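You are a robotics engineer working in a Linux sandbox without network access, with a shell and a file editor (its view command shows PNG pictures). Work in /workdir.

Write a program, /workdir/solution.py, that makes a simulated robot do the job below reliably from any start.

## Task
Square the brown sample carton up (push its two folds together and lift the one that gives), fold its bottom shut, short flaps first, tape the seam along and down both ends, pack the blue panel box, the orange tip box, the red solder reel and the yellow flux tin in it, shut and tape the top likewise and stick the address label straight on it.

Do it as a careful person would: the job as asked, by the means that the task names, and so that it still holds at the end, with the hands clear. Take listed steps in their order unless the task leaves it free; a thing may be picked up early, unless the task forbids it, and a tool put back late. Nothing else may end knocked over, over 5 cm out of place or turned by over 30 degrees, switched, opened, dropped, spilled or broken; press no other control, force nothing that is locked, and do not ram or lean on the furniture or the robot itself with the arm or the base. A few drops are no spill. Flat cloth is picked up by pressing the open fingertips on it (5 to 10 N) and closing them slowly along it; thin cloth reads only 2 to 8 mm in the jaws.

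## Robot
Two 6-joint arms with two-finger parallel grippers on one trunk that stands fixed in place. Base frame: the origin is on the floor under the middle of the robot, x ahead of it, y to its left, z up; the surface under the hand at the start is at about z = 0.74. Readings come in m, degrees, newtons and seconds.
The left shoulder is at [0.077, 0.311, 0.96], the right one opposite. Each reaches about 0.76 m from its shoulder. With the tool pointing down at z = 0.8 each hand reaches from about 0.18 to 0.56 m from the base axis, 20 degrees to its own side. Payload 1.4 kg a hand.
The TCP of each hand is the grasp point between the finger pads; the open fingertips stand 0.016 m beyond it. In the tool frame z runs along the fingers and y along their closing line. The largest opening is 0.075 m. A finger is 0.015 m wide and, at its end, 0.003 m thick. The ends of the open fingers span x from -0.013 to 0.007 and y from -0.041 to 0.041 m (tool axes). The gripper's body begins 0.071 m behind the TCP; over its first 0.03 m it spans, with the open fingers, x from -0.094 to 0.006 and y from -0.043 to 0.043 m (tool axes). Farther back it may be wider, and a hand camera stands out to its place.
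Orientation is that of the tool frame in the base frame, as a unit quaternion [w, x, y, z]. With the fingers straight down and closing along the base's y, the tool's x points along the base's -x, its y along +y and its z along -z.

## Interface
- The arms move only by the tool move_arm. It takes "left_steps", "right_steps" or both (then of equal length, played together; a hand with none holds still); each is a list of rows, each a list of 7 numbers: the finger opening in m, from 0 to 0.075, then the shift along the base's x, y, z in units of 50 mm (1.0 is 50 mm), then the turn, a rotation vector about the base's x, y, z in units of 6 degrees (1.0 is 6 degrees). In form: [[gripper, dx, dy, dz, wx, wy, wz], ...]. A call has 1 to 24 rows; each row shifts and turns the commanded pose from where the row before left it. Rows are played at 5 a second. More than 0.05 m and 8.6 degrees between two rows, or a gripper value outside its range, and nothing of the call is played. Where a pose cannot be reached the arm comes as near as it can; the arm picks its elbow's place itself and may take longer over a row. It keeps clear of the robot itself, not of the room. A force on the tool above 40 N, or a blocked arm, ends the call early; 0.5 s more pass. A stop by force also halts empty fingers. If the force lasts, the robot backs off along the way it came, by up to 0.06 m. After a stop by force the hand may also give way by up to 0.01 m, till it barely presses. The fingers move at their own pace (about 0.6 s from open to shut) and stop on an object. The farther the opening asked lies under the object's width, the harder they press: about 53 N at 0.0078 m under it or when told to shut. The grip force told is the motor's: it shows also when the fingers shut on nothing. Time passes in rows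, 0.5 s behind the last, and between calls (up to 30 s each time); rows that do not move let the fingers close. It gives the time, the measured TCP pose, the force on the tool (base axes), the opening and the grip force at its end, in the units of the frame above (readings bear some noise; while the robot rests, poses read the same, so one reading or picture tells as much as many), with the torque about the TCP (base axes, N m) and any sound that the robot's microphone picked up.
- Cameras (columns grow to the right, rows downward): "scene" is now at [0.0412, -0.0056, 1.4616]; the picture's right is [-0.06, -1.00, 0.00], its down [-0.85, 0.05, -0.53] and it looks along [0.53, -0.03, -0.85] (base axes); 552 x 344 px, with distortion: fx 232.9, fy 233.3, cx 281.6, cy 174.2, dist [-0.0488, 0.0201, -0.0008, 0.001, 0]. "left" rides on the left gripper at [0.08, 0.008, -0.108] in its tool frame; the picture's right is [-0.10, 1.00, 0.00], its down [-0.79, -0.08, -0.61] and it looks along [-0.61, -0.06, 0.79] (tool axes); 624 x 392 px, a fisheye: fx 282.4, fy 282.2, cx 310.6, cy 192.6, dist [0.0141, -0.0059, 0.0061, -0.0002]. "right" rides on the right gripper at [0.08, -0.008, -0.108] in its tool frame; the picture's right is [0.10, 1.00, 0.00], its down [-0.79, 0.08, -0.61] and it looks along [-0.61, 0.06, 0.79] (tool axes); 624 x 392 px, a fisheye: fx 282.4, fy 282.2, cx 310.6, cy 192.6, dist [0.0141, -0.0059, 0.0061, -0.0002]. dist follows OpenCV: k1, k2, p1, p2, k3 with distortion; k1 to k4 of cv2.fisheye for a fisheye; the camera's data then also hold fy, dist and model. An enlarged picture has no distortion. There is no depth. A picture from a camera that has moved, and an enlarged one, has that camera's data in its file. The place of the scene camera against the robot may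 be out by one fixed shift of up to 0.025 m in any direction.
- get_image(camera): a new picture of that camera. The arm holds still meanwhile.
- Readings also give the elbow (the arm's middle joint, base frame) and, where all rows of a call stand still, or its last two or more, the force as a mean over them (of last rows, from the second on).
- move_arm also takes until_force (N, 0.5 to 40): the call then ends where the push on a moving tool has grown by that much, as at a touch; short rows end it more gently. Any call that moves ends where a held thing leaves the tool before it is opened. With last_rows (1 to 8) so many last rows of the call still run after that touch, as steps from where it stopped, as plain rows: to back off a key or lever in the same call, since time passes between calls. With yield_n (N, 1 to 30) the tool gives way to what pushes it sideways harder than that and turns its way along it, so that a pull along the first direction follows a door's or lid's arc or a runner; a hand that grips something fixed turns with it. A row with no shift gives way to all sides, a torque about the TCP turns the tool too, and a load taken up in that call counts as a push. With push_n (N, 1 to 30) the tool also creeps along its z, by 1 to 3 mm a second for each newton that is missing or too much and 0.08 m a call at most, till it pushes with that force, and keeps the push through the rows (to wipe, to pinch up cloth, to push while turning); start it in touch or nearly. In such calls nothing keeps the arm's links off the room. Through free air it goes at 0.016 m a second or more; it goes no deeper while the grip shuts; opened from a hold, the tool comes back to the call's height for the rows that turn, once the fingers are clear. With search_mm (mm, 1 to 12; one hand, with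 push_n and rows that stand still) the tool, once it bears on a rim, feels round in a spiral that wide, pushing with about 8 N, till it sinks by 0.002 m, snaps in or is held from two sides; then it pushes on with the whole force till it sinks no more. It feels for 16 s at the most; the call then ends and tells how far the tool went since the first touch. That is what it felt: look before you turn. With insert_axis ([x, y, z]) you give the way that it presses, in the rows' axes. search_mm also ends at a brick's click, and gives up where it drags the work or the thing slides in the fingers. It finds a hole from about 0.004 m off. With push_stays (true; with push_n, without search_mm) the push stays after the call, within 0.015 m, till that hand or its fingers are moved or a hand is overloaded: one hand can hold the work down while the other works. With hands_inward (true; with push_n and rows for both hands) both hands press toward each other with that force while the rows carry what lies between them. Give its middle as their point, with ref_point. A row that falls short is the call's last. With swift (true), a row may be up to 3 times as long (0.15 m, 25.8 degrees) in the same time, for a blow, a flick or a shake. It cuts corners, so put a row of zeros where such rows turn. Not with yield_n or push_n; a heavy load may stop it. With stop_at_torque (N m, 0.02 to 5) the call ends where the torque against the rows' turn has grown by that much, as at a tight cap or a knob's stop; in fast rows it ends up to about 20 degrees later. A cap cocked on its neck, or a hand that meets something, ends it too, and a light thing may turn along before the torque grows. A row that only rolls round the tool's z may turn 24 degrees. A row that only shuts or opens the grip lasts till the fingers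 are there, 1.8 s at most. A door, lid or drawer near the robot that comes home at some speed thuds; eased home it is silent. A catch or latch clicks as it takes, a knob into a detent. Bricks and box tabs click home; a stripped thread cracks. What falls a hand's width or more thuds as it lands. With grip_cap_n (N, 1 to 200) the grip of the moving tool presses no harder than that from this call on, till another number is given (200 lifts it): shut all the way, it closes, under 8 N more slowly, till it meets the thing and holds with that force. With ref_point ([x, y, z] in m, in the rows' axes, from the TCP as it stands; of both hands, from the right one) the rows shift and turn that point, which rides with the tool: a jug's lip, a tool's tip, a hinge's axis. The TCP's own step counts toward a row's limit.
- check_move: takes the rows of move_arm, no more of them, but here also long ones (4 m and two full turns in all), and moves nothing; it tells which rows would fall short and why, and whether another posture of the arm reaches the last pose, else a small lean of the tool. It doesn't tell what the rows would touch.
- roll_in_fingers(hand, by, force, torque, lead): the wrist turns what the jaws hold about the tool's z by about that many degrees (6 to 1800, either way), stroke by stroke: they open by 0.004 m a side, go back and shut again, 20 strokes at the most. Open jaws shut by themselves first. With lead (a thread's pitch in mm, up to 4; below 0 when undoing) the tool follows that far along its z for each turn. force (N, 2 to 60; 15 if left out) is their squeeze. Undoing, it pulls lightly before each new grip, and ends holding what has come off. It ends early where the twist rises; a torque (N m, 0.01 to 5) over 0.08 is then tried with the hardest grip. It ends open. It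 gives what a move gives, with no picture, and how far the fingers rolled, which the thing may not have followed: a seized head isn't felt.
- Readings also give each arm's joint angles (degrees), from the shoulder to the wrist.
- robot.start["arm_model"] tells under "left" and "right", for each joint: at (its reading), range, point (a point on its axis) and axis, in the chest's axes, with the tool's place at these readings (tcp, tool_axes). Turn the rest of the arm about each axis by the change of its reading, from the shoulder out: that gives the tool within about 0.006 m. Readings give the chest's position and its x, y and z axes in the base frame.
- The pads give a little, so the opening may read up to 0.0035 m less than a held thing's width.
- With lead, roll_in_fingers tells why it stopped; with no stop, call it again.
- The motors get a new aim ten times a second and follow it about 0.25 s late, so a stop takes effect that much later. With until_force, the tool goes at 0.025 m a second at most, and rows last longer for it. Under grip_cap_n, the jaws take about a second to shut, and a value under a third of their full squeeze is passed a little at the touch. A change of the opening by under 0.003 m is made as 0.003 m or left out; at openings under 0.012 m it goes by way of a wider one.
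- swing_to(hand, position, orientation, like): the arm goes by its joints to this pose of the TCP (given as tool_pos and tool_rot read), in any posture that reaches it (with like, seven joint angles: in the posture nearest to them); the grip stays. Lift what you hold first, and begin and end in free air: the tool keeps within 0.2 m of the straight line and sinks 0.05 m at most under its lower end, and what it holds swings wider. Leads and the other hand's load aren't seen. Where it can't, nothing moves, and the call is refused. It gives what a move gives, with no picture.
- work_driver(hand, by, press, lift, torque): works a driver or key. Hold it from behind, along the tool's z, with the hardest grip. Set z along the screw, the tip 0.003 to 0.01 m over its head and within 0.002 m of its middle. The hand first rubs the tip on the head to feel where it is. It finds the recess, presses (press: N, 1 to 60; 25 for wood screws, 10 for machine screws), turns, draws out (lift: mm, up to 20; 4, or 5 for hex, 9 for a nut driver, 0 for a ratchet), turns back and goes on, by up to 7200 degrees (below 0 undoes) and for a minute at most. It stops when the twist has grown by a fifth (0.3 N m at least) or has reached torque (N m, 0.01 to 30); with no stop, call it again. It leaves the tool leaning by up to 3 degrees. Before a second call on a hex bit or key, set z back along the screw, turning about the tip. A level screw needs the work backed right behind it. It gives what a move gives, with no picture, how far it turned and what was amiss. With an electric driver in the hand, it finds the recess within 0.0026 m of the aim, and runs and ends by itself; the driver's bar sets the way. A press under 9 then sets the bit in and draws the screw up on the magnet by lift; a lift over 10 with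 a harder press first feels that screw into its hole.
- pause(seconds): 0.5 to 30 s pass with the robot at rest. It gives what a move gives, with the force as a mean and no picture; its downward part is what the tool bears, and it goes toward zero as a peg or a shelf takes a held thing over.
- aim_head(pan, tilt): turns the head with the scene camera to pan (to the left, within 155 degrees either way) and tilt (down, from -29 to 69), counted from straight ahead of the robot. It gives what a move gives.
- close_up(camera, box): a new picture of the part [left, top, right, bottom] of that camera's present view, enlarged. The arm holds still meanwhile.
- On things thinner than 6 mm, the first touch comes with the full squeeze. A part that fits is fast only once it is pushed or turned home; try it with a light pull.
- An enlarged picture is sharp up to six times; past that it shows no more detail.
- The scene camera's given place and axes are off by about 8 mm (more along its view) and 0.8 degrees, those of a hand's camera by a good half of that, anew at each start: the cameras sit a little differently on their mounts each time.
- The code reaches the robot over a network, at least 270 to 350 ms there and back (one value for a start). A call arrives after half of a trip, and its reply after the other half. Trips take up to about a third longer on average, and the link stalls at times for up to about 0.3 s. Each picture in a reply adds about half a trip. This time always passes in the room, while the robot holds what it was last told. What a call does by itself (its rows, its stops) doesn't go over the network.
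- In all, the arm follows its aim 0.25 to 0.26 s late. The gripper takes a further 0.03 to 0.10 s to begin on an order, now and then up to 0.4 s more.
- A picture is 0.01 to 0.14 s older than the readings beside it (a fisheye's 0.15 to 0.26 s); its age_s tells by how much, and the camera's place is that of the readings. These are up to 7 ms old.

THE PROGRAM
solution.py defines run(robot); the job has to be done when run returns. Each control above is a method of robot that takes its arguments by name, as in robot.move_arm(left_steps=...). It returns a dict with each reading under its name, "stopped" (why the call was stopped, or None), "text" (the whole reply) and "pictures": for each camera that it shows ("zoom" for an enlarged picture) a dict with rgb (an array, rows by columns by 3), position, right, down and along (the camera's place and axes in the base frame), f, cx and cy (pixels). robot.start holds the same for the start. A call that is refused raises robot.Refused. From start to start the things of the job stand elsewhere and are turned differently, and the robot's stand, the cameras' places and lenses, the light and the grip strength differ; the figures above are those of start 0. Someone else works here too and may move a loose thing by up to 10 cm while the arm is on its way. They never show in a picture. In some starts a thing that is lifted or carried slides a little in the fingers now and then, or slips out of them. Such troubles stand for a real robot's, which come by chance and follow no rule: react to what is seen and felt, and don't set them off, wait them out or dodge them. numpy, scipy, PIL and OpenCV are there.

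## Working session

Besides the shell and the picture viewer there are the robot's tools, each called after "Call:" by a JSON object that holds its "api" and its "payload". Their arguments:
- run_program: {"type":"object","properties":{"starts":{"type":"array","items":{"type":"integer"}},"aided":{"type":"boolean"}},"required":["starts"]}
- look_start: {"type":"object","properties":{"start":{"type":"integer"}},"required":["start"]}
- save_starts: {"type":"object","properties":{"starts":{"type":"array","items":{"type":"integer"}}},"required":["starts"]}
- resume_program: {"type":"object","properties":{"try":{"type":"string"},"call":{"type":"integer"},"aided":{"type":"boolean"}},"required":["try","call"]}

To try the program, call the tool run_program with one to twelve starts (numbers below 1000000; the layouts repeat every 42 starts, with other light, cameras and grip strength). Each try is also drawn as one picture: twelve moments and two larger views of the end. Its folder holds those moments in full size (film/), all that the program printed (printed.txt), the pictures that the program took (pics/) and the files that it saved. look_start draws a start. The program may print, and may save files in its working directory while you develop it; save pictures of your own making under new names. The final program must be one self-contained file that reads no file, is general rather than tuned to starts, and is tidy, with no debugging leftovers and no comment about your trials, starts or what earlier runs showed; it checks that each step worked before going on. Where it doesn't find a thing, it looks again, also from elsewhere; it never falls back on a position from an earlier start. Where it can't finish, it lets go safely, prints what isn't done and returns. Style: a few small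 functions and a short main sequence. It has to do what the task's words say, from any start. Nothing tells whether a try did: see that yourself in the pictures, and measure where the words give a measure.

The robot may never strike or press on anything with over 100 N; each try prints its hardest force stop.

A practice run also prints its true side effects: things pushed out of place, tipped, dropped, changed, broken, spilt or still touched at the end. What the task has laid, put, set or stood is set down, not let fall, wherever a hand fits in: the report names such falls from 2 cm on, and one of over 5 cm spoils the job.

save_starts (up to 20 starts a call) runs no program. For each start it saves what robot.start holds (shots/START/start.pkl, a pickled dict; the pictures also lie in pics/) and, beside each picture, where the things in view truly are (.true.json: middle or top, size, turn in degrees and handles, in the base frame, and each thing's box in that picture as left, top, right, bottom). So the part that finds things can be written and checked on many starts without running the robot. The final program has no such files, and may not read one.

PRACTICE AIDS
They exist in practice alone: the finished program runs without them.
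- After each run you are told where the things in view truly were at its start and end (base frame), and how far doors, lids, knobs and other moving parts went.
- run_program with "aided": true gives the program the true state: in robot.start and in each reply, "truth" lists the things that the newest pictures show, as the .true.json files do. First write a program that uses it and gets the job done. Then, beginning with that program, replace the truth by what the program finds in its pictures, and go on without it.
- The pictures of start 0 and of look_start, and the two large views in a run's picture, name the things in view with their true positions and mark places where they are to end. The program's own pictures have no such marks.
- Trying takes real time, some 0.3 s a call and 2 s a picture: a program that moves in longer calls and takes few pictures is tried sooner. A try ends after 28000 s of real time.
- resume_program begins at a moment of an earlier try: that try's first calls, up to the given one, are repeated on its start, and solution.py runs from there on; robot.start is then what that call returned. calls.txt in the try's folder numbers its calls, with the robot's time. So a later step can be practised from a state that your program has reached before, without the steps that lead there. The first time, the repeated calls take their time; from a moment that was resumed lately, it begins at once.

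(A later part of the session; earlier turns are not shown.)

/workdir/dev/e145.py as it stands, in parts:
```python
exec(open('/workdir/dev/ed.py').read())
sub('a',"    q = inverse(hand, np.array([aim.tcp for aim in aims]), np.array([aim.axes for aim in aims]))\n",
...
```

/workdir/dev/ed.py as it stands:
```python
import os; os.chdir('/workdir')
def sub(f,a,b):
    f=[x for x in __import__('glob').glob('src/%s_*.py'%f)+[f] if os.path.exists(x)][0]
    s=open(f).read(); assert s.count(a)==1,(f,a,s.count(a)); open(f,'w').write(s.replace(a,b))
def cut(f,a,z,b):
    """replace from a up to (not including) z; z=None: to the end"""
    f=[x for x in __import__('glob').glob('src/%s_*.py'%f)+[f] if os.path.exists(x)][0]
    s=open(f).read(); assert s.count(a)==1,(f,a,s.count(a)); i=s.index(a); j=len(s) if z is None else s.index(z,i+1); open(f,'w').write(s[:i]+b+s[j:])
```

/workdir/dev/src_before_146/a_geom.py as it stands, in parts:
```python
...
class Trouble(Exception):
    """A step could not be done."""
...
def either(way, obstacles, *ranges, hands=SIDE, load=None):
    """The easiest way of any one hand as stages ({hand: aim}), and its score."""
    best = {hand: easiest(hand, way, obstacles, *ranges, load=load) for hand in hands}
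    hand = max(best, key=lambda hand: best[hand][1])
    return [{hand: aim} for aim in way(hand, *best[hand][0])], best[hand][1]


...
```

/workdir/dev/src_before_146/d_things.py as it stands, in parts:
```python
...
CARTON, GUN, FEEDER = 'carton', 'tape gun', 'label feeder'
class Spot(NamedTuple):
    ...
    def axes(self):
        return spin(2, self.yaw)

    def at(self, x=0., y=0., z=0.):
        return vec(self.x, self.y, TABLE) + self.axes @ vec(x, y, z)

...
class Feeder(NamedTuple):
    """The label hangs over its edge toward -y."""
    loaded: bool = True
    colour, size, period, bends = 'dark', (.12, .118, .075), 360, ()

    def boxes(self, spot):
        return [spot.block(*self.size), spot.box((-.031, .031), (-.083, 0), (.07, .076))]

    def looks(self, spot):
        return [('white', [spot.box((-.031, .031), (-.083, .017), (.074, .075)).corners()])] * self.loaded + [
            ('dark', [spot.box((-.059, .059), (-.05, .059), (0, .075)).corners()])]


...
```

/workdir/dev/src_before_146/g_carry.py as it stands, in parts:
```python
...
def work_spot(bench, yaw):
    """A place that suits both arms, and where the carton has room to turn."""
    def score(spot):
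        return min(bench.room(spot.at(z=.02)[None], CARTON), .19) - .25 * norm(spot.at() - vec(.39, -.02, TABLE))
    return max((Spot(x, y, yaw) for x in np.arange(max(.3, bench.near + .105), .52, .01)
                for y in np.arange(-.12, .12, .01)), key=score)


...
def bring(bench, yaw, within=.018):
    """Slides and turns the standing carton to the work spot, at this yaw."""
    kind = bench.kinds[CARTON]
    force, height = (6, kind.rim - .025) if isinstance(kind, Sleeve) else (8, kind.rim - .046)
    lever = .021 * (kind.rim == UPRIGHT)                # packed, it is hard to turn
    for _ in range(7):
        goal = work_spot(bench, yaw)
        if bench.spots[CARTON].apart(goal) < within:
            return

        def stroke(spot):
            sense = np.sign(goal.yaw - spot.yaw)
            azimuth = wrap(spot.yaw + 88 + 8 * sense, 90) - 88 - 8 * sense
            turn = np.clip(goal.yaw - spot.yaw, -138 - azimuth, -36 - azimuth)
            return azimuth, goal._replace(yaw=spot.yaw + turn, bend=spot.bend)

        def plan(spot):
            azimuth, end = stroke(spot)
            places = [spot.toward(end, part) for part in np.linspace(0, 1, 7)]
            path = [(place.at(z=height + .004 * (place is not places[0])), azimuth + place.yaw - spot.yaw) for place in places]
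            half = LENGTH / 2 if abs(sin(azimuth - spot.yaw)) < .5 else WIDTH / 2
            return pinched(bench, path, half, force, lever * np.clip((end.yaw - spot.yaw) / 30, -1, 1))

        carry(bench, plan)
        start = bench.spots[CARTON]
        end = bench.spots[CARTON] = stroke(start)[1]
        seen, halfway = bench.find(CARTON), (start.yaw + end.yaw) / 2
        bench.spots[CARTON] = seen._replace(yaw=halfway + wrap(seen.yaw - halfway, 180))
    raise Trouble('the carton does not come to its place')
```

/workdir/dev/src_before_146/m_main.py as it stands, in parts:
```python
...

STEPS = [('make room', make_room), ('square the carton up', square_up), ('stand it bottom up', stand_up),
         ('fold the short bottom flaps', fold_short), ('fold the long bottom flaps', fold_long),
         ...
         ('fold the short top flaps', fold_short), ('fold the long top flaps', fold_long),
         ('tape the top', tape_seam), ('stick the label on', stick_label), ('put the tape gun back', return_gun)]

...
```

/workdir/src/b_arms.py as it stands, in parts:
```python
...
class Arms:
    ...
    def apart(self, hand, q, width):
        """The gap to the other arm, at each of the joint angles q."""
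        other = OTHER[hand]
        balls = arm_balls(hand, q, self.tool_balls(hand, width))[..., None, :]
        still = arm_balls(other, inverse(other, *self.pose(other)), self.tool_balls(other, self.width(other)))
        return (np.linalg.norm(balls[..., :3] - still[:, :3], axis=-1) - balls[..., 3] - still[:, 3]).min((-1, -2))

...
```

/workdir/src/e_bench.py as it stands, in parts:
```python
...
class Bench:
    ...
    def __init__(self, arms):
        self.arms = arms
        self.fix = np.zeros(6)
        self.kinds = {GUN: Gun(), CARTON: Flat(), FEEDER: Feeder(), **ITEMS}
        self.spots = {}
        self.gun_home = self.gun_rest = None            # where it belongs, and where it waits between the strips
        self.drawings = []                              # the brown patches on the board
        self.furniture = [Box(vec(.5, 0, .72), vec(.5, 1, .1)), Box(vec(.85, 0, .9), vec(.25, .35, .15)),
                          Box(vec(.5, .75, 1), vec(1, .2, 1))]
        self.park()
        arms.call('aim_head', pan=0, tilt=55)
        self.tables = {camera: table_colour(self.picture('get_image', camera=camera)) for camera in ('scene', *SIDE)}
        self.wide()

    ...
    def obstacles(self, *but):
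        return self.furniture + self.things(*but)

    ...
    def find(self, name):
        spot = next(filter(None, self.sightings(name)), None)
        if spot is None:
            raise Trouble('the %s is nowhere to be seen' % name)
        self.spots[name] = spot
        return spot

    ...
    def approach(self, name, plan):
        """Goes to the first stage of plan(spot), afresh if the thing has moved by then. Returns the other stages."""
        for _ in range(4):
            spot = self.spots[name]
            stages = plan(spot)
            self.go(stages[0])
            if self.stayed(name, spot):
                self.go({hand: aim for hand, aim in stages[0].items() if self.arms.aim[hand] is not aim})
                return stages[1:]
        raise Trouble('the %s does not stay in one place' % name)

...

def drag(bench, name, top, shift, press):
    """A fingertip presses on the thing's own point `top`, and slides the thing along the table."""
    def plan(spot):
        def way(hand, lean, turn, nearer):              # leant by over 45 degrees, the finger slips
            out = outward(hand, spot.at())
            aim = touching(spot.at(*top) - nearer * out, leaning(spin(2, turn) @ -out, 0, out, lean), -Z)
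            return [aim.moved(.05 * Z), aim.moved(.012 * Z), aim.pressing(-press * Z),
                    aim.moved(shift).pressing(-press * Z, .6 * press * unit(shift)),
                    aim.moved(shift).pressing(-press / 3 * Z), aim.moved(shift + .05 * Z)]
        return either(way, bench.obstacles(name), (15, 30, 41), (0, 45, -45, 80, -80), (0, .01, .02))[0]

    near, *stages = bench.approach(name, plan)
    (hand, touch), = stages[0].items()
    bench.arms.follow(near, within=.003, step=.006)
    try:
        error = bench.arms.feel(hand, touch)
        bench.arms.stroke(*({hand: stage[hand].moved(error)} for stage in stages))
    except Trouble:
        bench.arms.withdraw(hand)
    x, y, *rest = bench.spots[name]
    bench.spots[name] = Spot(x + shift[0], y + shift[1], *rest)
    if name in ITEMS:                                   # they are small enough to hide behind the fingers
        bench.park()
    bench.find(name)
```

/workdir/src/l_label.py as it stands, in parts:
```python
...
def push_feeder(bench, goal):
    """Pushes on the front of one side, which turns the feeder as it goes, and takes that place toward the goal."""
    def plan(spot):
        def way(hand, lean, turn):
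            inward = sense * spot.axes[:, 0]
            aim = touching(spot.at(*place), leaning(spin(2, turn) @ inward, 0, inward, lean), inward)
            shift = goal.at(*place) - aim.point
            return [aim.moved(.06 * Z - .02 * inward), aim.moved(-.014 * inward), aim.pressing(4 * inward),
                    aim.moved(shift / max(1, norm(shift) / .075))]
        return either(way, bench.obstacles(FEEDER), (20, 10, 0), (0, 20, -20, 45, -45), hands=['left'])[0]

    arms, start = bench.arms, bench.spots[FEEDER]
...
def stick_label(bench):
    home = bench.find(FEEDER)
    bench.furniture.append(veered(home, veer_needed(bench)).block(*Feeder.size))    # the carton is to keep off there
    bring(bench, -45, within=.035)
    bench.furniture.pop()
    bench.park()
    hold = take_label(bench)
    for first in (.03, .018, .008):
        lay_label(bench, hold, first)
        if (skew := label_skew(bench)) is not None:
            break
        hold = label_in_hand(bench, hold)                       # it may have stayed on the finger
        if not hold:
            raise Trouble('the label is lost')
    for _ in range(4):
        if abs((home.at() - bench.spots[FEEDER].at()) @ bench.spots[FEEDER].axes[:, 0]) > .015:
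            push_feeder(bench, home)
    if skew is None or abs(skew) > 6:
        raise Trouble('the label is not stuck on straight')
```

```bash
cd /workdir && cp -r src dev/src_before_148 && python3 - <<'EOF'
exec(open('/workdir/dev/ed.py').read())
sub('d', """    colour, size, period, bends = 'dark', (.12, .118, .075), 360, ()

""", """    colour, size, bends = 'dark', (.12, .118, .075), ()

    @property
    def period(self):
        return 360 if self.loaded else 90

""")
sub('g', """    for _ in range(7):
        goal = work_spot(bench, yaw)
        if bench.spots[CARTON].apart(goal) < within:
""", """    for attempt in range(7):
        goal = work_spot(bench, yaw)
        if bench.spots[CARTON].apart(goal) < within * max(1, .4 * attempt):
""")
sub('e', """        return either(way, bench.obstacles(name), (15, 30, 41), (0, 45, -45, 80, -80), (0, .01, .02))[0]
""", """        return reachable(name, *either(way, bench.obstacles(name), (15, 30, 41), (0, 45, -45, 80, -80), (0, .01, .02)))
""")
sub('e', """def drag(bench, name, top, shift, press):""", """def reachable(name, stages, score):
    if score < -1:
        raise Trouble('the %s is out of reach' % name)
    return stages


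def drag(bench, name, top, shift, press):""")
sub('l', """        return either(way, bench.obstacles(FEEDER), (20, 10, 0), (0, 20, -20, 45, -45), hands=['left'])[0]
""", """        styles = (20, 10, 0), (0, 20, -20, 45, -45)
        return reachable(FEEDER, *either(way, bench.obstacles(FEEDER), *styles, hands=['left']))
""")
sub('l', """    home = bench.find(FEEDER)
""", """    home = bench.feeder_home = bench.find(FEEDER)
""")
sub('l', """    for _ in range(4):
        if abs((home.at() - bench.spots[FEEDER].at()) @ bench.spots[FEEDER].axes[:, 0]) > .015:
            push_feeder(bench, home)
    if skew is None""", """    if skew is None""")
sub('m', """STEPS = [""", """def return_feeder(bench):
    for _ in range(4):
        if abs((bench.feeder_home.at() - bench.spots[FEEDER].at()) @ bench.spots[FEEDER].axes[:, 0]) > .015:
            push_feeder(bench, bench.feeder_home)


STEPS = [""")
sub('m', """('put the tape gun back', return_gun)]""", """('put the tape gun back', return_gun),
         ('push the label feeder back', return_feeder)]""")
sub('e', """        self.drawings = []  """, """        self.feeder_home = None
        self.drawings = []  """)
EOF
grep -h "either\|drag" runs/147_start*/log.txt 2>/dev/null | head -5; ls runs/147_start32; awk 'length>120 {print FILENAME":"FNR":"$0}' src/*.py; cat dev/mk
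```

```text
  low comfort drag -1.51
  low comfort drag -1.53
  File "solution.py", line 1072, in drag
calls.txt
film
film.png
label1047.png
log.txt
ov351.png
ov448.png
ov563.png
ov592.png
ov618.png
ov64.png
ov647.png
ov824.png
ov89.png
ov935.png
pics
pics.pkl
printed.txt
shot109.png
shot1098.png
shot1119.png
shot157.png
shot173.png
shot250.png
shot310.png
shot492.png
shot533.png
shot674.png
shot709.png
shot772.png
shot978.png
solution.py
state.pkl
src/b_arms.py:182:            run = np.linalg.norm(np.diff(forward(hand, way)[0], axis=0, prepend=self.pose(hand)[0][None]), axis=1).cumsum()
src/c_see.py:92:        return cv2.mean(self.hue, self.draw([Box(point, np.full(3, .003)).corners() for point in points]))[:2] * vec(1, 1)
src/c_see.py:96:        mask = cv2.morphologyEx((self.has(colours) > self.draw(outside)).astype(np.uint8), cv2.MORPH_OPEN, np.ones((2, 2)))
src/c_see.py:99:        return [self.on_level(np.argwhere(labels == i)[:, ::-1], z) for i in order[:8] if stats[i, cv2.CC_STAT_AREA] > 8]
src/c_see.py:102:        """How far the outline of these colours is turned against the level edge from middle - along to middle + along."""
src/c_see.py:149:        wedge = np.pad(self.draw([tcp + FINGERS @ axes.T]), edge)[row - half:row + half + 1, column - half:column + half + 1]
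src/c_see.py:154:        match = cv2.matchTemplate(dark[row - half:row + half + 1, column - half:column + half + 1], template, cv2.TM_CCORR)
src/d_things.py:66:        return [('white', [spot.drum(.018, [top])]), (self.colour, [spot.drum(radius, [top])]), ('', [spot.drum(radius, (0, top))])]
src/d_things.py:93:            ('red', [own.box((-.1535, -.03), (-.028, -.006), (.014, .044)).corners(), own.drum(.034, (.055 * front,), .037, .0075)]),
src/d_things.py:95:            ('tape orange', [own.drum(.055, (.005, .053), .037, .0075), own.drum(.0125, (.005, .053), .141, -.05), band])]
src/e_bench.py:90:                          leaning_board(board.shifted(-.012), .08, .222, .16), Box(vec(.5, self.left + .22, 1), vec(1, .2, 1))]
src/e_bench.py:106:        middles = [np.median(patch, 0) for patch in view.blobs(kind.colour, TABLE + .7 * kind.size[2], self.hiding(name))]
src/e_bench.py:107:        return [Spot(x, y, 0) for x, y, _ in middles if self.near < x < self.far - .08 and self.right < y < self.left][:4]
src/e_bench.py:134:        alike = name == CARTON and name in self.spots and not isinstance(self.kinds[name], Standing)    # when turned far
src/e_bench.py:171:        if .012 < seen.apart(spot) < .4 * self.kinds[name].size[0] and self.misfit(name, spot) < self.misfit(name, seen) + .01:
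src/f_square.py:53:    return max(spots, key=lambda goal: score(goal) + 2 * min(at_folds(bench, goal.shifted(-.075))[1], .6) + .1 * (goal is spot))
src/f_square.py:68:            return [aims[0].moved(.05 * Z), aims[0].pressing(-5 * Z), *(aim.pressing(2 * pull - 5 * Z) for aim in aims[1:]),
src/f_square.py:83:    plain = [bench.detail.share([spot.shifted(turn=turn).box((.04, .17), (-.025, .025), (.007, .008)).corners()], 'card')
src/f_square.py:109:        push, drag = spot.axes @ vec(cos(angle), 0, sin(angle)) * -press, spot.axes @ vec(-sin(angle), 0, cos(angle)) * lift
src/g_carry.py:50:                for part, rise, swing in ((0, 0, 30), (0, .5, 18), (.2, 1, 0), (.6, 1, -15), (1, .9, -30), (1, .4, -30), (1, 0, -30))]
src/g_carry.py:59:        for kind, place in ((LYING, ((.01, .075), (WIDTH, WIDTH))), (OPEN_TOP, ((-WIDTH / 2, -WIDTH / 2), (.025, .08)))):
src/g_carry.py:120:    foot = view.edge_turn('card tape', spot.at() + near * WIDTH / 2 * short, .1 * spot.axes[:, 0], near * spot.axes[:, 1])
src/g_carry.py:149:        arms.glide(*({hand: aim.moved(-SIDE[hand] * .02 * inward + rise * Z) for hand, aim in stage.items()} for rise in (0, .07)))
src/g_carry.py:172:            path = [(place.at(z=height + .004 * (place is not places[0])), azimuth + place.yaw - spot.yaw) for place in places]
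src/h_flaps.py:11:    """The empty sleeve slides toward the flap that gives more easily, so the finger there goes lower, and the other higher.
src/h_flaps.py:75:                point = flap @ vec(.002 + off, 0, radius) if angle > 0 else FLAP * flap[:, 2] + side.axes @ vec(.002 + off, 0, -.021)
src/h_flaps.py:108:            return [aim(.07, .1), aim(.064, .053), *(aim(*place) for place in np.linspace((.039, .055), (.011, .049), 5)),
src/h_flaps.py:109:                    *(aim(.004, *place) for place in np.linspace((.044, 54), (.003, 42), 6)), aim(.004, .003, 42).pressing(-5 * Z)]
src/i_gun.py:38:            guesses = [Spot(*np.median(patch, 0)[:2], yaw).shifted(ahead) for yaw in range(0, 360, 15) for ahead in (-.037, .09)]
src/i_gun.py:139:        return [Aim(spot.at(.14 - .27 * cos(angle), .017 * side, .029 + .3 * sin(angle)), axes, grip, NONE) for angle in angles]
src/i_gun.py:169:            drag(bench, GUN, HUB * (1, cos(roll), 1), .045 * X if by_trunk else .08 * unit(vec(.4, -.33, TABLE) - spot.at()), 12)
src/j_tape.py:14:            return Aim(on_top(bench, spot, -.078, 0, .056 * cos(angle)), leaning(-spot.axes[:, 0], tilt), width, TIP + .006 * X)
src/j_tape.py:107:    arms.glide(*({'right': here.moved(up * Z + .007 * bench.spots[CARTON].axes[:, 0])} for up in (.04, .135)))   # parts the tape
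src/j_tape.py:121:        card, *tape = (view.hue_at([on_top(bench, spot, x, y) for y in places]) for places in ((-.05, .05), [-.011], [.011]))
src/k_pack.py:6:# How far past the carton's middle each item goes, and the tool's tilt there. The tall box keeps clear of the flaps' arcs.
src/k_pack.py:22:        aim = Aim(spot.at(z=.02 + lean / 4000), leaning(x, SLOTS[name][1] + more, out, lean), min(.075, kind.size[1] + .03), GRASP)
src/k_pack.py:38:        return ease(end) - shift @ outward(hand, spot.at()) - 2 * norm(shift) - 9 * (room < .005 or not bench.holds(end))
src/k_pack.py:112:        return min(ease(goal), reach) + 3 * min(bench.room(goal.at(z=.01)[None]), .1) - .5 * norm(goal.at() - start.at())
src/k_pack.py:118:            goals = [Spot(x, y, start.yaw + angle_of(*outward(hand, vec(x, y, 0))[:2]) - angle_of(*outward(hand, start.at())[:2]))
src/l_label.py:27:        return [pinching(label_hold(side, swing), feeder.shifted(0, LABEL_END, 90), slope, x, Feeder.size[2] + z, grip)[hand]
src/l_label.py:29:                                   (start + .018, -.5 * deep, .055), (bend - .006, .002, .03), (bend - .003, .012, .012),
src/l_label.py:32:    obstacles = bench.obstacles(FEEDER) + [TRUNK[0]._replace(middle=TRUNK[0].middle + .1 * Y)]     # not round the trunk's end
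src/l_label.py:101:        return edge.shifted(turn=view.edge_turn('white', edge.at(z=height), .027 * spot.axes[:, 1], spot.axes[:, 0]) or 0)
src/l_label.py:107:        return [pinching(hold, Spot(.38, spot.y + .24, -20), 45, 0, .24), pinching(hold, label_place(spot), 20, -.025, height)]
src/l_label.py:146:            for slope, x, z in ((20, -.012, .075), (20, -.012, .055), (20, -.012, .04), (22, -.013, .028), (45, -.016, .02))]
#!/bin/bash
cd /workdir; cat src/*.py "$@" > solution.py; python3 -m py_compile solution.py && python3 dev/names.py solution.py && date +%T
```

```bash
cd /workdir && cat src/i_gun.py; cat dev/dbg.py | head -120
```

```text
# ---------------------------------------------------------------- handling the tape gun

ROLLER, HUB, BALANCE, GUN_WEIGHT = vec(.141, -.05, .029), vec(.037, .0075, .058), vec(.015, 0, .026), 4 * Z
GUN_BALLS = np.vstack([beads((-.14, -.017, .029), (-.02, -.017, .029), .018, 6),
                       beads((.09, -.03, .029), ROLLER, .026, 2),
                       np.c_[vec(.037, .0075, .029) + .028 * spin(2, np.arange(0, 360, 60))[..., 0], np.full(6, .031)]])
TO_MOVE = [Hold(vec(x, -.017, .029), frame(vec(sin(slant), 0, -cos(slant)), -X))
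           for x, slant in ((-.06, 18), (-.068, 8), (-.076, 0), (-.088, -10))]
TO_TAPE = Hold(vec(-.05, -.017, .025), frame(vec(sin(10), 0, -cos(10)), X))     # the wrist half a turn round


def over_gun(hold, spot, height, grip=0.):
    return hold.aim(spot.at(*BALANCE) + height * Z, spot.axes, BALANCE, grip)


def holds_gun(bench):
    return .016 < bench.arms.width('right') < .03


def gun_seen(bench, spot, hold):
    """The spot, shifted to where the right hand's camera sees the handle and, if it rides over it, the hub's edge."""
    view = bench.from_hand('right')
    (x, y, _), (on_hub, aside, _) = (((np.vstack([spot.at(), *view.blobs('red', TABLE + z)]) - spot.at()) @ spot.axes).T
                                     for z in (.04, .055))
    handle = y[(abs(x + .06) < .025) & (abs(y + .017) < .045)] + .017
    shift = np.median(handle) if len(handle) > 100 else 0
    hub = on_hub[(abs(on_hub) < .07) & (abs(aside - shift - .014) < .008)] - .003
    return spot.shifted(np.percentile(hub, 1) if hold is TO_TAPE and len(hub) > 100 else 0, shift)


def find_fallen_gun(bench):
    """Looks for the gun in every way that it can lie."""
    def sightings():
        for patch in bench.wide().blobs('red', TABLE + .04, bench.hiding(GUN))[:3]:
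            view = bench.close(np.median(patch, 0), .25)
            guesses = [Spot(*np.median(patch, 0)[:2], yaw).shifted(ahead) for yaw in range(0, 360, 15) for ahead in (-.037, .09)]
            guesses = [guess for guess in guesses if guess.x > bench.near and guess.y > bench.right]
            for roll in (0, 90, -90, 180):
                kind = bench.kinds[GUN] = Gun(roll)
                if spot := guesses and bench.match(GUN, view, guesses):
                    yield view.cover, kind, spot

    for _ in range(2):
        bench.park()
        if best := max(sightings(), default=None):
            _, bench.kinds[GUN], bench.spots[GUN] = best
            return
    raise Trouble('the tape gun is lost')


def take_gun(bench, hold):
    """Lifts the gun by its handle."""
    def over(spot, *heights):
        return [{'right': over_gun(hold, spot, height, .066)} for height in heights]

    arms = bench.arms
    for _ in range(4):
        arms.follow(*bench.approach(GUN, lambda spot: over(spot, .09, .05)), within=.003, limit=8)
        seen = gun_seen(bench, bench.spots[GUN], hold)
        reached = arms.follow(*over(seen, .045, 0), within=.004, limit=8, tries=2)
        arms.grip('right', 0)
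        arms.wait(.5)
        if holds_gun(bench):
            del bench.spots[GUN]
            arms.load['right'] = hold.load(GUN_BALLS)
            arms.glide(*({'right': over_gun(hold, seen, up).pressing(NONE, GUN_WEIGHT)} for up in (.01, .09)), step=.01)
            return
        arms.let_go('right', .06)
        if not reached and seen.x < .33:                # the robot keeps its arm well off its trunk
            drag(bench, GUN, HUB, .04 * X, 12)
    raise Trouble('the tape gun cannot be gripped')


def put_gun(bench, hold, spot):
    """Lays the gun down, or looks for it if it has slipped out on the way."""
    arms = bench.arms
    above, near = ({'right': over_gun(hold, spot, up).pressing(NONE, GUN_WEIGHT)} for up in (.1, .025))
    if holds_gun(bench):
        bench.go(above)
    if held := holds_gun(bench) and arms.follow(near):
        arms.glide({'right': over_gun(hold, spot, -.002)}, step=.005)
    arms.let_go('right', .06, .08)
    del arms.load['right']
    if held:
        bench.spots[GUN] = spot
        with suppress(Trouble):
            return bench.find(GUN)
    find_fallen_gun(bench)


def gun_rest(bench):
    """A free spot off to the right, where the gun lies so that the hand can take it either way round."""
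    def room(spot):
        balls = placed(GUN_BALLS, spot.at(), spot.axes)
        free = min(box.gap(balls).min() for box in bench.furniture[1:] + bench.things(GUN) + TRUNK)
        on_table = min(balls[4:, 0].min() - bench.near, balls[4:, 1].min() - bench.right) - .03
        aside = (np.linalg.norm((balls[:, :2] - (.42, 0)) * (.7, 1), axis=1) - balls[:, 3]).min()
        return min(free / .035, 1) + min(on_table / .02, 0) + 4 * min(aside, .34)

    def ease(spot):
        aims = [over_gun(hold, spot, up, .06) for hold in (TO_MOVE[1], TO_TAPE) for up in (0, .1)]
        return comfort('right', aims, bench.obstacles(GUN) + [TRUNK[0]._replace(half=TRUNK[0].half + .015)]).min()

    spots = [Spot(x, y, angle_of(x - .06, y + .3) + turn) for x in np.arange(.22, .56, .02)
             for y in np.arange(-.6, -.15, .025) for turn in (70, 85, 100, -70, -85, -100)]
    return max(sorted(spots, key=room)[-600:], key=lambda spot: room(spot) + 2 * min(ease(spot), .6))


def easiest_hold(bench, *spots):
    """The hold that suits the gun best at all these spots, and its score."""
    holds = [*TO_MOVE, TO_TAPE]
    scores = [comfort('right', [over_gun(hold, spot, up, .06) for spot in spots for up in (0, .09)],
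                      bench.obstacles(GUN)).min().clip(max=.7) for hold in holds]
    return holds[np.argmax(scores)], max(scores)


def topple_gun(bench):
    """A fingertip tips the gun from its edge onto its side."""
    def plan(spot):
        def way(hand, lean, turn):
            out, toward = outward(hand, spot.at()), -axes[:, 2]
            aim = touching(origin + axes @ HUB + .04 * Z, leaning(spin(2, turn) @ -out, 0, out, lean), toward)
            return [aim.moved(on * toward + up * Z) for on, up in ((-.025, .06), (-.025, 0), (.055, 0), (.055, .06))]
        origin, axes = bench.kinds[GUN].pose(spot)
        return either(way, bench.obstacles(GUN), (15, 30, 42, 54), (0, 45, -45))[0]

    near, *stages = bench.approach(GUN, plan)
    bench.arms.follow(near)
    bench.arms.stroke(*stages)
    find_fallen_gun(bench)


def flip_gun(bench):
    """Lets the upturned gun swing down from a light grip on its handle's end, and lays it down the right way up."""
    def arc(spot, side, camera, angles, grip=0.):
        axes = spot.axes @ frame(vec(sin(18), 0, -cos(18)), camera * X)
        return [Aim(spot.at(.14 - .27 * cos(angle), .017 * side, .029 + .3 * sin(angle)), axes, grip, NONE) for angle in angles]

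    arms, spot = bench.arms, bench.spots.pop(GUN)
    (camera,), _ = easiest('right', lambda _, camera: arc(spot, 1, camera, (0, 90)), bench.obstacles(), (-1, 1))
    above, *down = ({'right': aim} for aim in arc(spot, 1, camera, (20, 10, 0), .066))
    bench.go(above)
    arms.follow(*down, limit=8)
    arms.grip('right', 0, grip_cap_n=8)
    arms.wait(1.5)
    arms.glide(*({'right': aim} for aim in arc(spot, 1, camera, range(0, 91, 15))))
    arms.load['right'] = beads((0, 0, .04), (0, 0, .22), .06, 4)
    above, *down = ({'right': aim} for aim in arc(bench.gun_rest, -1, -camera, range(90, -1, -10)))
    bench.go(above)
    arms.glide(*down, step=.008)
    arms.let_go('right', .06)
    arms.grip('right', .06, grip_cap_n=200)
    del arms.load['right']
    find_fallen_gun(bench)


def move_gun(bench, goal):
    """Brings the gun to the goal, on its proper side, from wherever it lies."""
    for enough in np.linspace(.4, 0, 10):
        spot, roll = bench.spots[GUN], bench.kinds[GUN].roll
        if roll == 0 and spot.apart(goal._replace(yaw=spot.yaw + wrap(goal.yaw - spot.yaw))) < .04:
            return
        if abs(roll) == 90:
            topple_gun(bench)
        elif easiest_hold(bench, spot)[1] < enough:
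            by_trunk = spot.at(-.09)[0] < .33 and spot.y < -.2
            drag(bench, GUN, HUB * (1, cos(roll), 1), .045 * X if by_trunk else .08 * unit(vec(.4, -.33, TABLE) - spot.at()), 12)
        elif roll:
            flip_gun(bench)
        else:
            end = goal if easiest_hold(bench, spot, goal)[1] > 0 else bench.gun_rest
            hold = easiest_hold(bench, spot, end)[0]
            take_gun(bench, hold)
            put_gun(bench, hold, end)
    raise Trouble('the tape gun does not come to its place')


# ---- development hooks
import pickle, time, traceback
np.set_printoptions(precision=4, suppress=True, linewidth=220)
class D: n=0; warn=0; truth={}; fresh={}; pics=[]; hist={}; t=0; keep=0; tag=''
def log(*a):
    s=' '.join(str(np.round(x,4)) if isinstance(x,(np.ndarray,float)) else '(%.3f,%.3f,%.0f,%.0f)'%x if isinstance(x,Spot) else str(x) for x in a)
    open('log.txt','a').write(s+'\n')
def mm(v): return np.round(np.asarray(v)*1000).astype(int)
_call=Arms.call
def call(s,name,**k):
    r=_call(s,name,**k); D.n+=1; D.t=r.get('t',D.t)
    T={t['name'].replace('brown sample carton','C'):t for t in r.get('truth',[])}
    if r.get('pictures'):
        D.fresh=T; D.truth.update(T)
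        if D.keep:
            for pic in r['pictures'].values(): D.pics.append(dict(n=D.n,tag=D.tag,pic=pic,truth=T,reading={k:v for k,v in s.reading.items() if k not in('pictures','text','truth','arm_model')}))
    extra=[l for l in r['text'].split('\n') if not l.startswith(('left_','right_','chest','head','t: ','left joints','right joints','truth','stops so far','hardest press'))]
    if extra and name not in('close_up','get_image') and extra!=['heard: rip']: D.warn+=1; D.warn<40 and log('  !',D.n,name,str(extra).replace('; the commanded pose is now the measured one','').replace(' (the readings are from after the stop)','').replace(', approached as far as the arm can','')[:200])
    return r
Arms.call=call
def st(a,tag=''):
    o=[f'#{D.n} t={D.t}',tag]
    for h in SIDE:
        if h in a.aim: o+=[h[0].upper(),mm(a.point(h,a.aim[h].at)),'e',mm(a.point(h,a.aim[h].at)-a.aim[h].point),'F',np.round(a.reading[h+'_ft_force']).astype(int),'w',a.width(h)]
    log(*o)
def ct():
    c=D.fresh.get('C'); o=[]
    if c: o+=['C',c['centre'],c['yaw'],c['tilt']]
    o+=[''.join(w[0] for w in k.split()[1:])+'=%d'%t['now'] for k,t in sorted(D.fresh.items()) if 'now' in t]
    log('    true',*o)
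def dump(): pickle.dump(D.pics,open('pics.pkl','wb'))
def true_spot(name,T=None):
    T=T or D.truth; t=T.get({CARTON:'C',GUN:'red tape gun'}.get(name,name))
    if not t: return None
    s=Spot(*t['centre'][:2],t['yaw'])
    return s.shifted(.075) if name==CARTON else s
def errors(b):
    o=[]
    for n,s in b.spots.items():
        t=true_spot(n); p=b.kinds[n].period
        o.append(n.split()[-1]+(' ?' if not t else ' %d,%d,%d'%(*mm(s.at()-t.at())[:2],wrap(s.yaw-t.yaw,p) if p else 0)))
    return ' | '.join(o)
def mark(b,name):
    a=b.arms; robot=a.robot; a.robot=None; a.reading={k:v for k,v in a.reading.items() if k not in('pictures','truth','arm_model')}
    w=b.whole; keep=w.colour,w.picture; w.hue=None; w.colour=np.zeros(w.colour.shape,np.uint8); w.picture={k:v for k,v in w.picture.items() if k!='rgb'}
    det=b.__dict__.pop('detail',None)
    import io,zlib
    class P(pickle.Pickler):
        def persistent_id(s,o): return o.__name__ if isinstance(o,type) and globals().get(o.__name__) is o else None
    f=io.BytesIO(); P(f).dump((D.n,b)); D.hist[name]=(D.n,zlib.compress(f.getvalue())); a.robot=robot; w.colour,w.picture=keep; b.detail=det
    pickle.dump(D.hist,open('state.pkl','wb')); log('== %s  call %d  t=%.0f'%(name,D.n,D.t))
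def unmark(blob,robot=None):
    import io,zlib
    class U(pickle.Unpickler):
        def persistent_load(s,n): return globals()[n]
    D.n,b=U(io.BytesIO(zlib.decompress(blob))).load(); b.arms.robot=robot; return b
def carton_truth(b):
    T=D.fresh; k=b.kinds[CARTON]; c=T.get('C')
    if not c: return None
    if isinstance(k,Flat): return true_spot(CARTON,T)
    if isinstance(k,Tube): return Spot(*c['centre'][:2],c['yaw'])
    t=T.get('C inside')
    if k is LYING or k==LYING: return Spot(*c['centre'][:2],wrap(c['yaw']+90,180)-90).shifted(0,-.0375)
    if 'C left wall' in T and 'C right wall' in T:
        l,r=vec(*T['C left wall']['centre']),vec(*T['C right wall']['centre']); return Spot(*((l+r)/2)[:2],angle_of(*(r-l)[:2]))
    if t: return Spot(*t['top'][:2],t['yaw'])
_find=Bench.find
def find(b,name):
    s=_find(b,name); t=carton_truth(b) if name==CARTON else true_spot(name,D.fresh); p=b.kinds[name].period
    o=['#%d t=%.0f'%(D.n,D.t),'find',name.split()[-1],'(%.3f,%.3f,%.0f,%.0f)'%s,'m%.2f'%b.misfit(name,s)]
    if t: o+=['err %d,%d,%d'%(*mm(s.at()-t.at())[:2],wrap(s.yaw-t.yaw,p) if p else 0)]
    if name==CARTON and D.fresh: o+=['tilt',D.fresh.get('C',{}).get('tilt')]+[''.join(w[0] for w in k.split()[1:])+'=%d'%t['now'] for k,t in sorted(D.fresh.items()) if 'now' in t]
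    log(*o); return s
Bench.find=find
_match=Bench.match
def match(b,name,*a):
    s=_match(b,name,*a)
    if s is None: log('   no match',name)
    return s
Bench.match=match
def V(f,v=1):
    def g(b):
        D.verbose=v
        try: f(b)
        finally: D.verbose=0
    return g
_together=together
def together(way,*a,**k):
    r=_together(way,*a,**k)
    if r[1]<.4 and 'at_folds' not in way.__qualname__: log('  low comfort',way.__qualname__.split('.')[0],'%.2f'%r[1])
    return r
_either=either
def either(way,*a,**k):
    r=_either(way,*a,**k)
    if r[1]<.4 and 'grasping' not in way.__qualname__: log('  low comfort',way.__qualname__.split('.')[0],'%.2f'%r[1])
    return r
def peek(b,tag='',point=None,half=.19):
    b.close(b.spots[CARTON].at(z=.1) if point is None else point,half); st(b.arms,tag); ct()
RESUME=None
def steps(robot,STEPS):
    import base64
    global RESUME
    t=time.time(); b=None; names=[n for n,_ in STEPS]
    try:
        if RESUME:
            def off(e):
                r=unmark(base64.b64decode(e[1])).arms.reading
                return sum(norm(vec(*r[k])-robot.start[k]) for k in('left_tool_pos','right_tool_pos'))+1e-4*abs(r['t']-robot.start.get('t',0))
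            RESUME=min(RESUME,key=off)
            b=unmark(base64.b64decode(RESUME[1]),robot); b.arms.reading={**b.arms.reading,**robot.start}; STEPS=STEPS[names.index(RESUME[0])+1:] if RESUME[0] in names else STEPS
        else: b=Bench(Arms(robot)); b.calibrate(); b.survey(); log(b.fix,'edges',mm([b.near,b.far,b.left,b.right])); mark(b,'survey')
        for name,f in STEPS:
            D.tag=name; D.b=b; f(b); mark(b,name)
    except Exception: log(traceback.format_exc()[-700:])
    log('real %.0f sim %.0f calls %d'%(time.time()-t,D.t,D.n)); dump()
def why(hand,aims,obstacles,load=None):
    c=comfort(hand,aims,obstacles,load); i=int(c.argmin()); aim=aims[i]; q=joints(hand,aim); m=np.minimum(q-LOW,HIGH-q)
    if m.min()/14<=c[i]+1e-6: return '%s[%d] %.2f J%d=%.0f'%(hand[0],i,c[i],m.argmin()+1,q[m.argmin()])
```

```bash
cd /workdir && grep -H "low comfort \(drag\|push_feeder\)" runs/1[2-4]*/log.txt | awk '$NF<-0.2' | sed 's/log.txt: *low comfort//' | tr '\n' ';' | head -c 2500; echo; sed -n 176,186p src/b_arms.py; sed -n 86,158p src/c_see.py
```

```text
runs/140_start12/ push_feeder -0.56;runs/140_start12/ push_feeder -0.54;runs/140_start12/ push_feeder -0.51;runs/140_start12/ push_feeder -0.51;runs/147_start32/ push_feeder -0.49;runs/147_start36/ push_feeder -2.08;runs/147_start62/ drag -1.51;runs/147_start62/ drag -1.53;
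        def route(vias):
            nodes = [start, *vias, goal]
            return np.vstack([np.linspace(a, b, int(np.abs((b - a) * vec(1, 1, 1, .6, .6, .4)).max() / 2.5) + 2)[1:]
                              for a, b in zip(nodes, nodes[1:])])

        def free(way, margin):
            run = np.linalg.norm(np.diff(forward(hand, way)[0], axis=0, prepend=self.pose(hand)[0][None]), axis=1).cumsum()
            need = np.minimum(margin, np.minimum(ends[0] + run / 6, ends[1] + (run[-1] - run) / 6))
            return all((self.clearance(hand, way[part], width, obstacles) > need[part]).all()
                       for part in (slice(2, None, 5), slice(None)))

        around = cv2.dilate(inside, np.ones((int(inside.sum() ** .5 / 3) | 1,) * 2)) > inside | self.draw(outside)
        colours = set(' '.join(colours for colours, _ in looks).split())
        own = self.has(' '.join(colours - {'dark', 'grey', 'white'} or colours - {'dark'} or colours))
        return (self.has('table')[matt > 0].sum() + own[around].sum()) / (own[inside > 0].sum() + 1)

    def hue_at(self, points):
        return cv2.mean(self.hue, self.draw([Box(point, np.full(3, .003)).corners() for point in points]))[:2] * vec(1, 1)

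    def blobs(self, colours, z, outside=()):
        """The patches of these colours as points at height z, the largest first."""
        mask = cv2.morphologyEx((self.has(colours) > self.draw(outside)).astype(np.uint8), cv2.MORPH_OPEN, np.ones((2, 2)))
        count, labels, stats, _ = cv2.connectedComponentsWithStats(mask)
        order = 1 + np.argsort(-stats[1:, cv2.CC_STAT_AREA])
        return [self.on_level(np.argwhere(labels == i)[:, ::-1], z) for i in order[:8] if stats[i, cv2.CC_STAT_AREA] > 8]

    def edge_turn(self, colours, middle, along, out):
        """How far the outline of these colours is turned against the level edge from middle - along to middle + along."""
        places, offsets = np.linspace(-1, 1, 41), np.arange(-.014, .014, .0005)
        pixels = self.project(middle + places[:, None, None] * along + offsets[:, None] * out).astype(np.float32)
        own = cv2.remap(self.has(colours).astype(np.float32), pixels, None, cv2.INTER_LINEAR)
        reach = offsets[np.cumsum(own - .3, 1).argmax(1)]
        seen = abs(reach) < .012
        if seen.sum() > 15:
            return np.degrees(theilslopes(reach[seen], places[seen])[0]) / np.cross(along, out)[2]

    def fit(self, looks, guesses, moves, outside=()):
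        """The values for which looks(values), a list of (colours, solids), covers its colours best."""
        other = np.where(self.has('table'), -1, -.2)
        worth = {colours: np.where(self.has(colours) > self.draw(outside), 1, other * bool(colours)).astype(np.float32)
                 for colours, _ in looks(guesses[0])}

        def score(values):
            total, covered = 0., np.zeros(self.colour.shape, np.uint8)
            for colours, solids in looks(values):
                mask = cv2.subtract(self.draw(solids), covered)
                total += cv2.mean(worth[colours], mask)[0] * cv2.countNonZero(mask)
                covered |= mask
            return total

        def climb(values, sizes):
            best, start, most = score(values), values, 36 * np.abs(moves).max(0)
            for size in sizes:
                before = None
                while before != best:
                    before = best
                    for move in np.vstack([moves, -moves]) * size:
                        while (abs(values + move - start) <= most).all() and (tried := score(values + move)) > best:
                            best, values = tried, values + move
            return values, best

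        guesses = sorted((vec(*guess) for guess in guesses), key=score)[-4:]
        rough, _ = max((climb(guess, (4, 2)) for guess in guesses), key=lambda found: found[1])
        values, self.cover = climb(rough, (1, .5, .25))
        return values

    def fingertip(self, tcp, axes, reach):
        """The pixel of the shut fingers' tip, within `reach` of where it should be, and how well the wedge fits."""
        tip = tcp + axes @ TIP
        pixel = self.project(tip)
        scale = self.matrix[0, 0] / ((tip - self.origin) @ self.axes[:, 2])
        half, room = int(.022 * scale), int(reach * scale)
        edge = 2 * (half + room)
        column, row = np.clip(np.round(pixel), 0, np.array(self.colour.shape[::-1])).astype(int) + edge
        wedge = np.pad(self.draw([tcp + FINGERS @ axes.T]), edge)[row - half:row + half + 1, column - half:column + half + 1]
        ring = cv2.dilate(wedge, np.ones((half // 2 * 2 + 1,) * 2)) - wedge
        template = (wedge / max(wedge.sum(), 1) - ring / max(ring.sum(), 1)).astype(np.float32)
        dark = np.pad(self.has('dark').astype(np.float32), edge, constant_values=.5)
        half += room
        match = cv2.matchTemplate(dark[row - half:row + half + 1, column - half:column + half + 1], template, cv2.TM_CCORR)
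        _, quality, _, place = cv2.minMaxLoc(match)
        return pixel + place - room, quality
```

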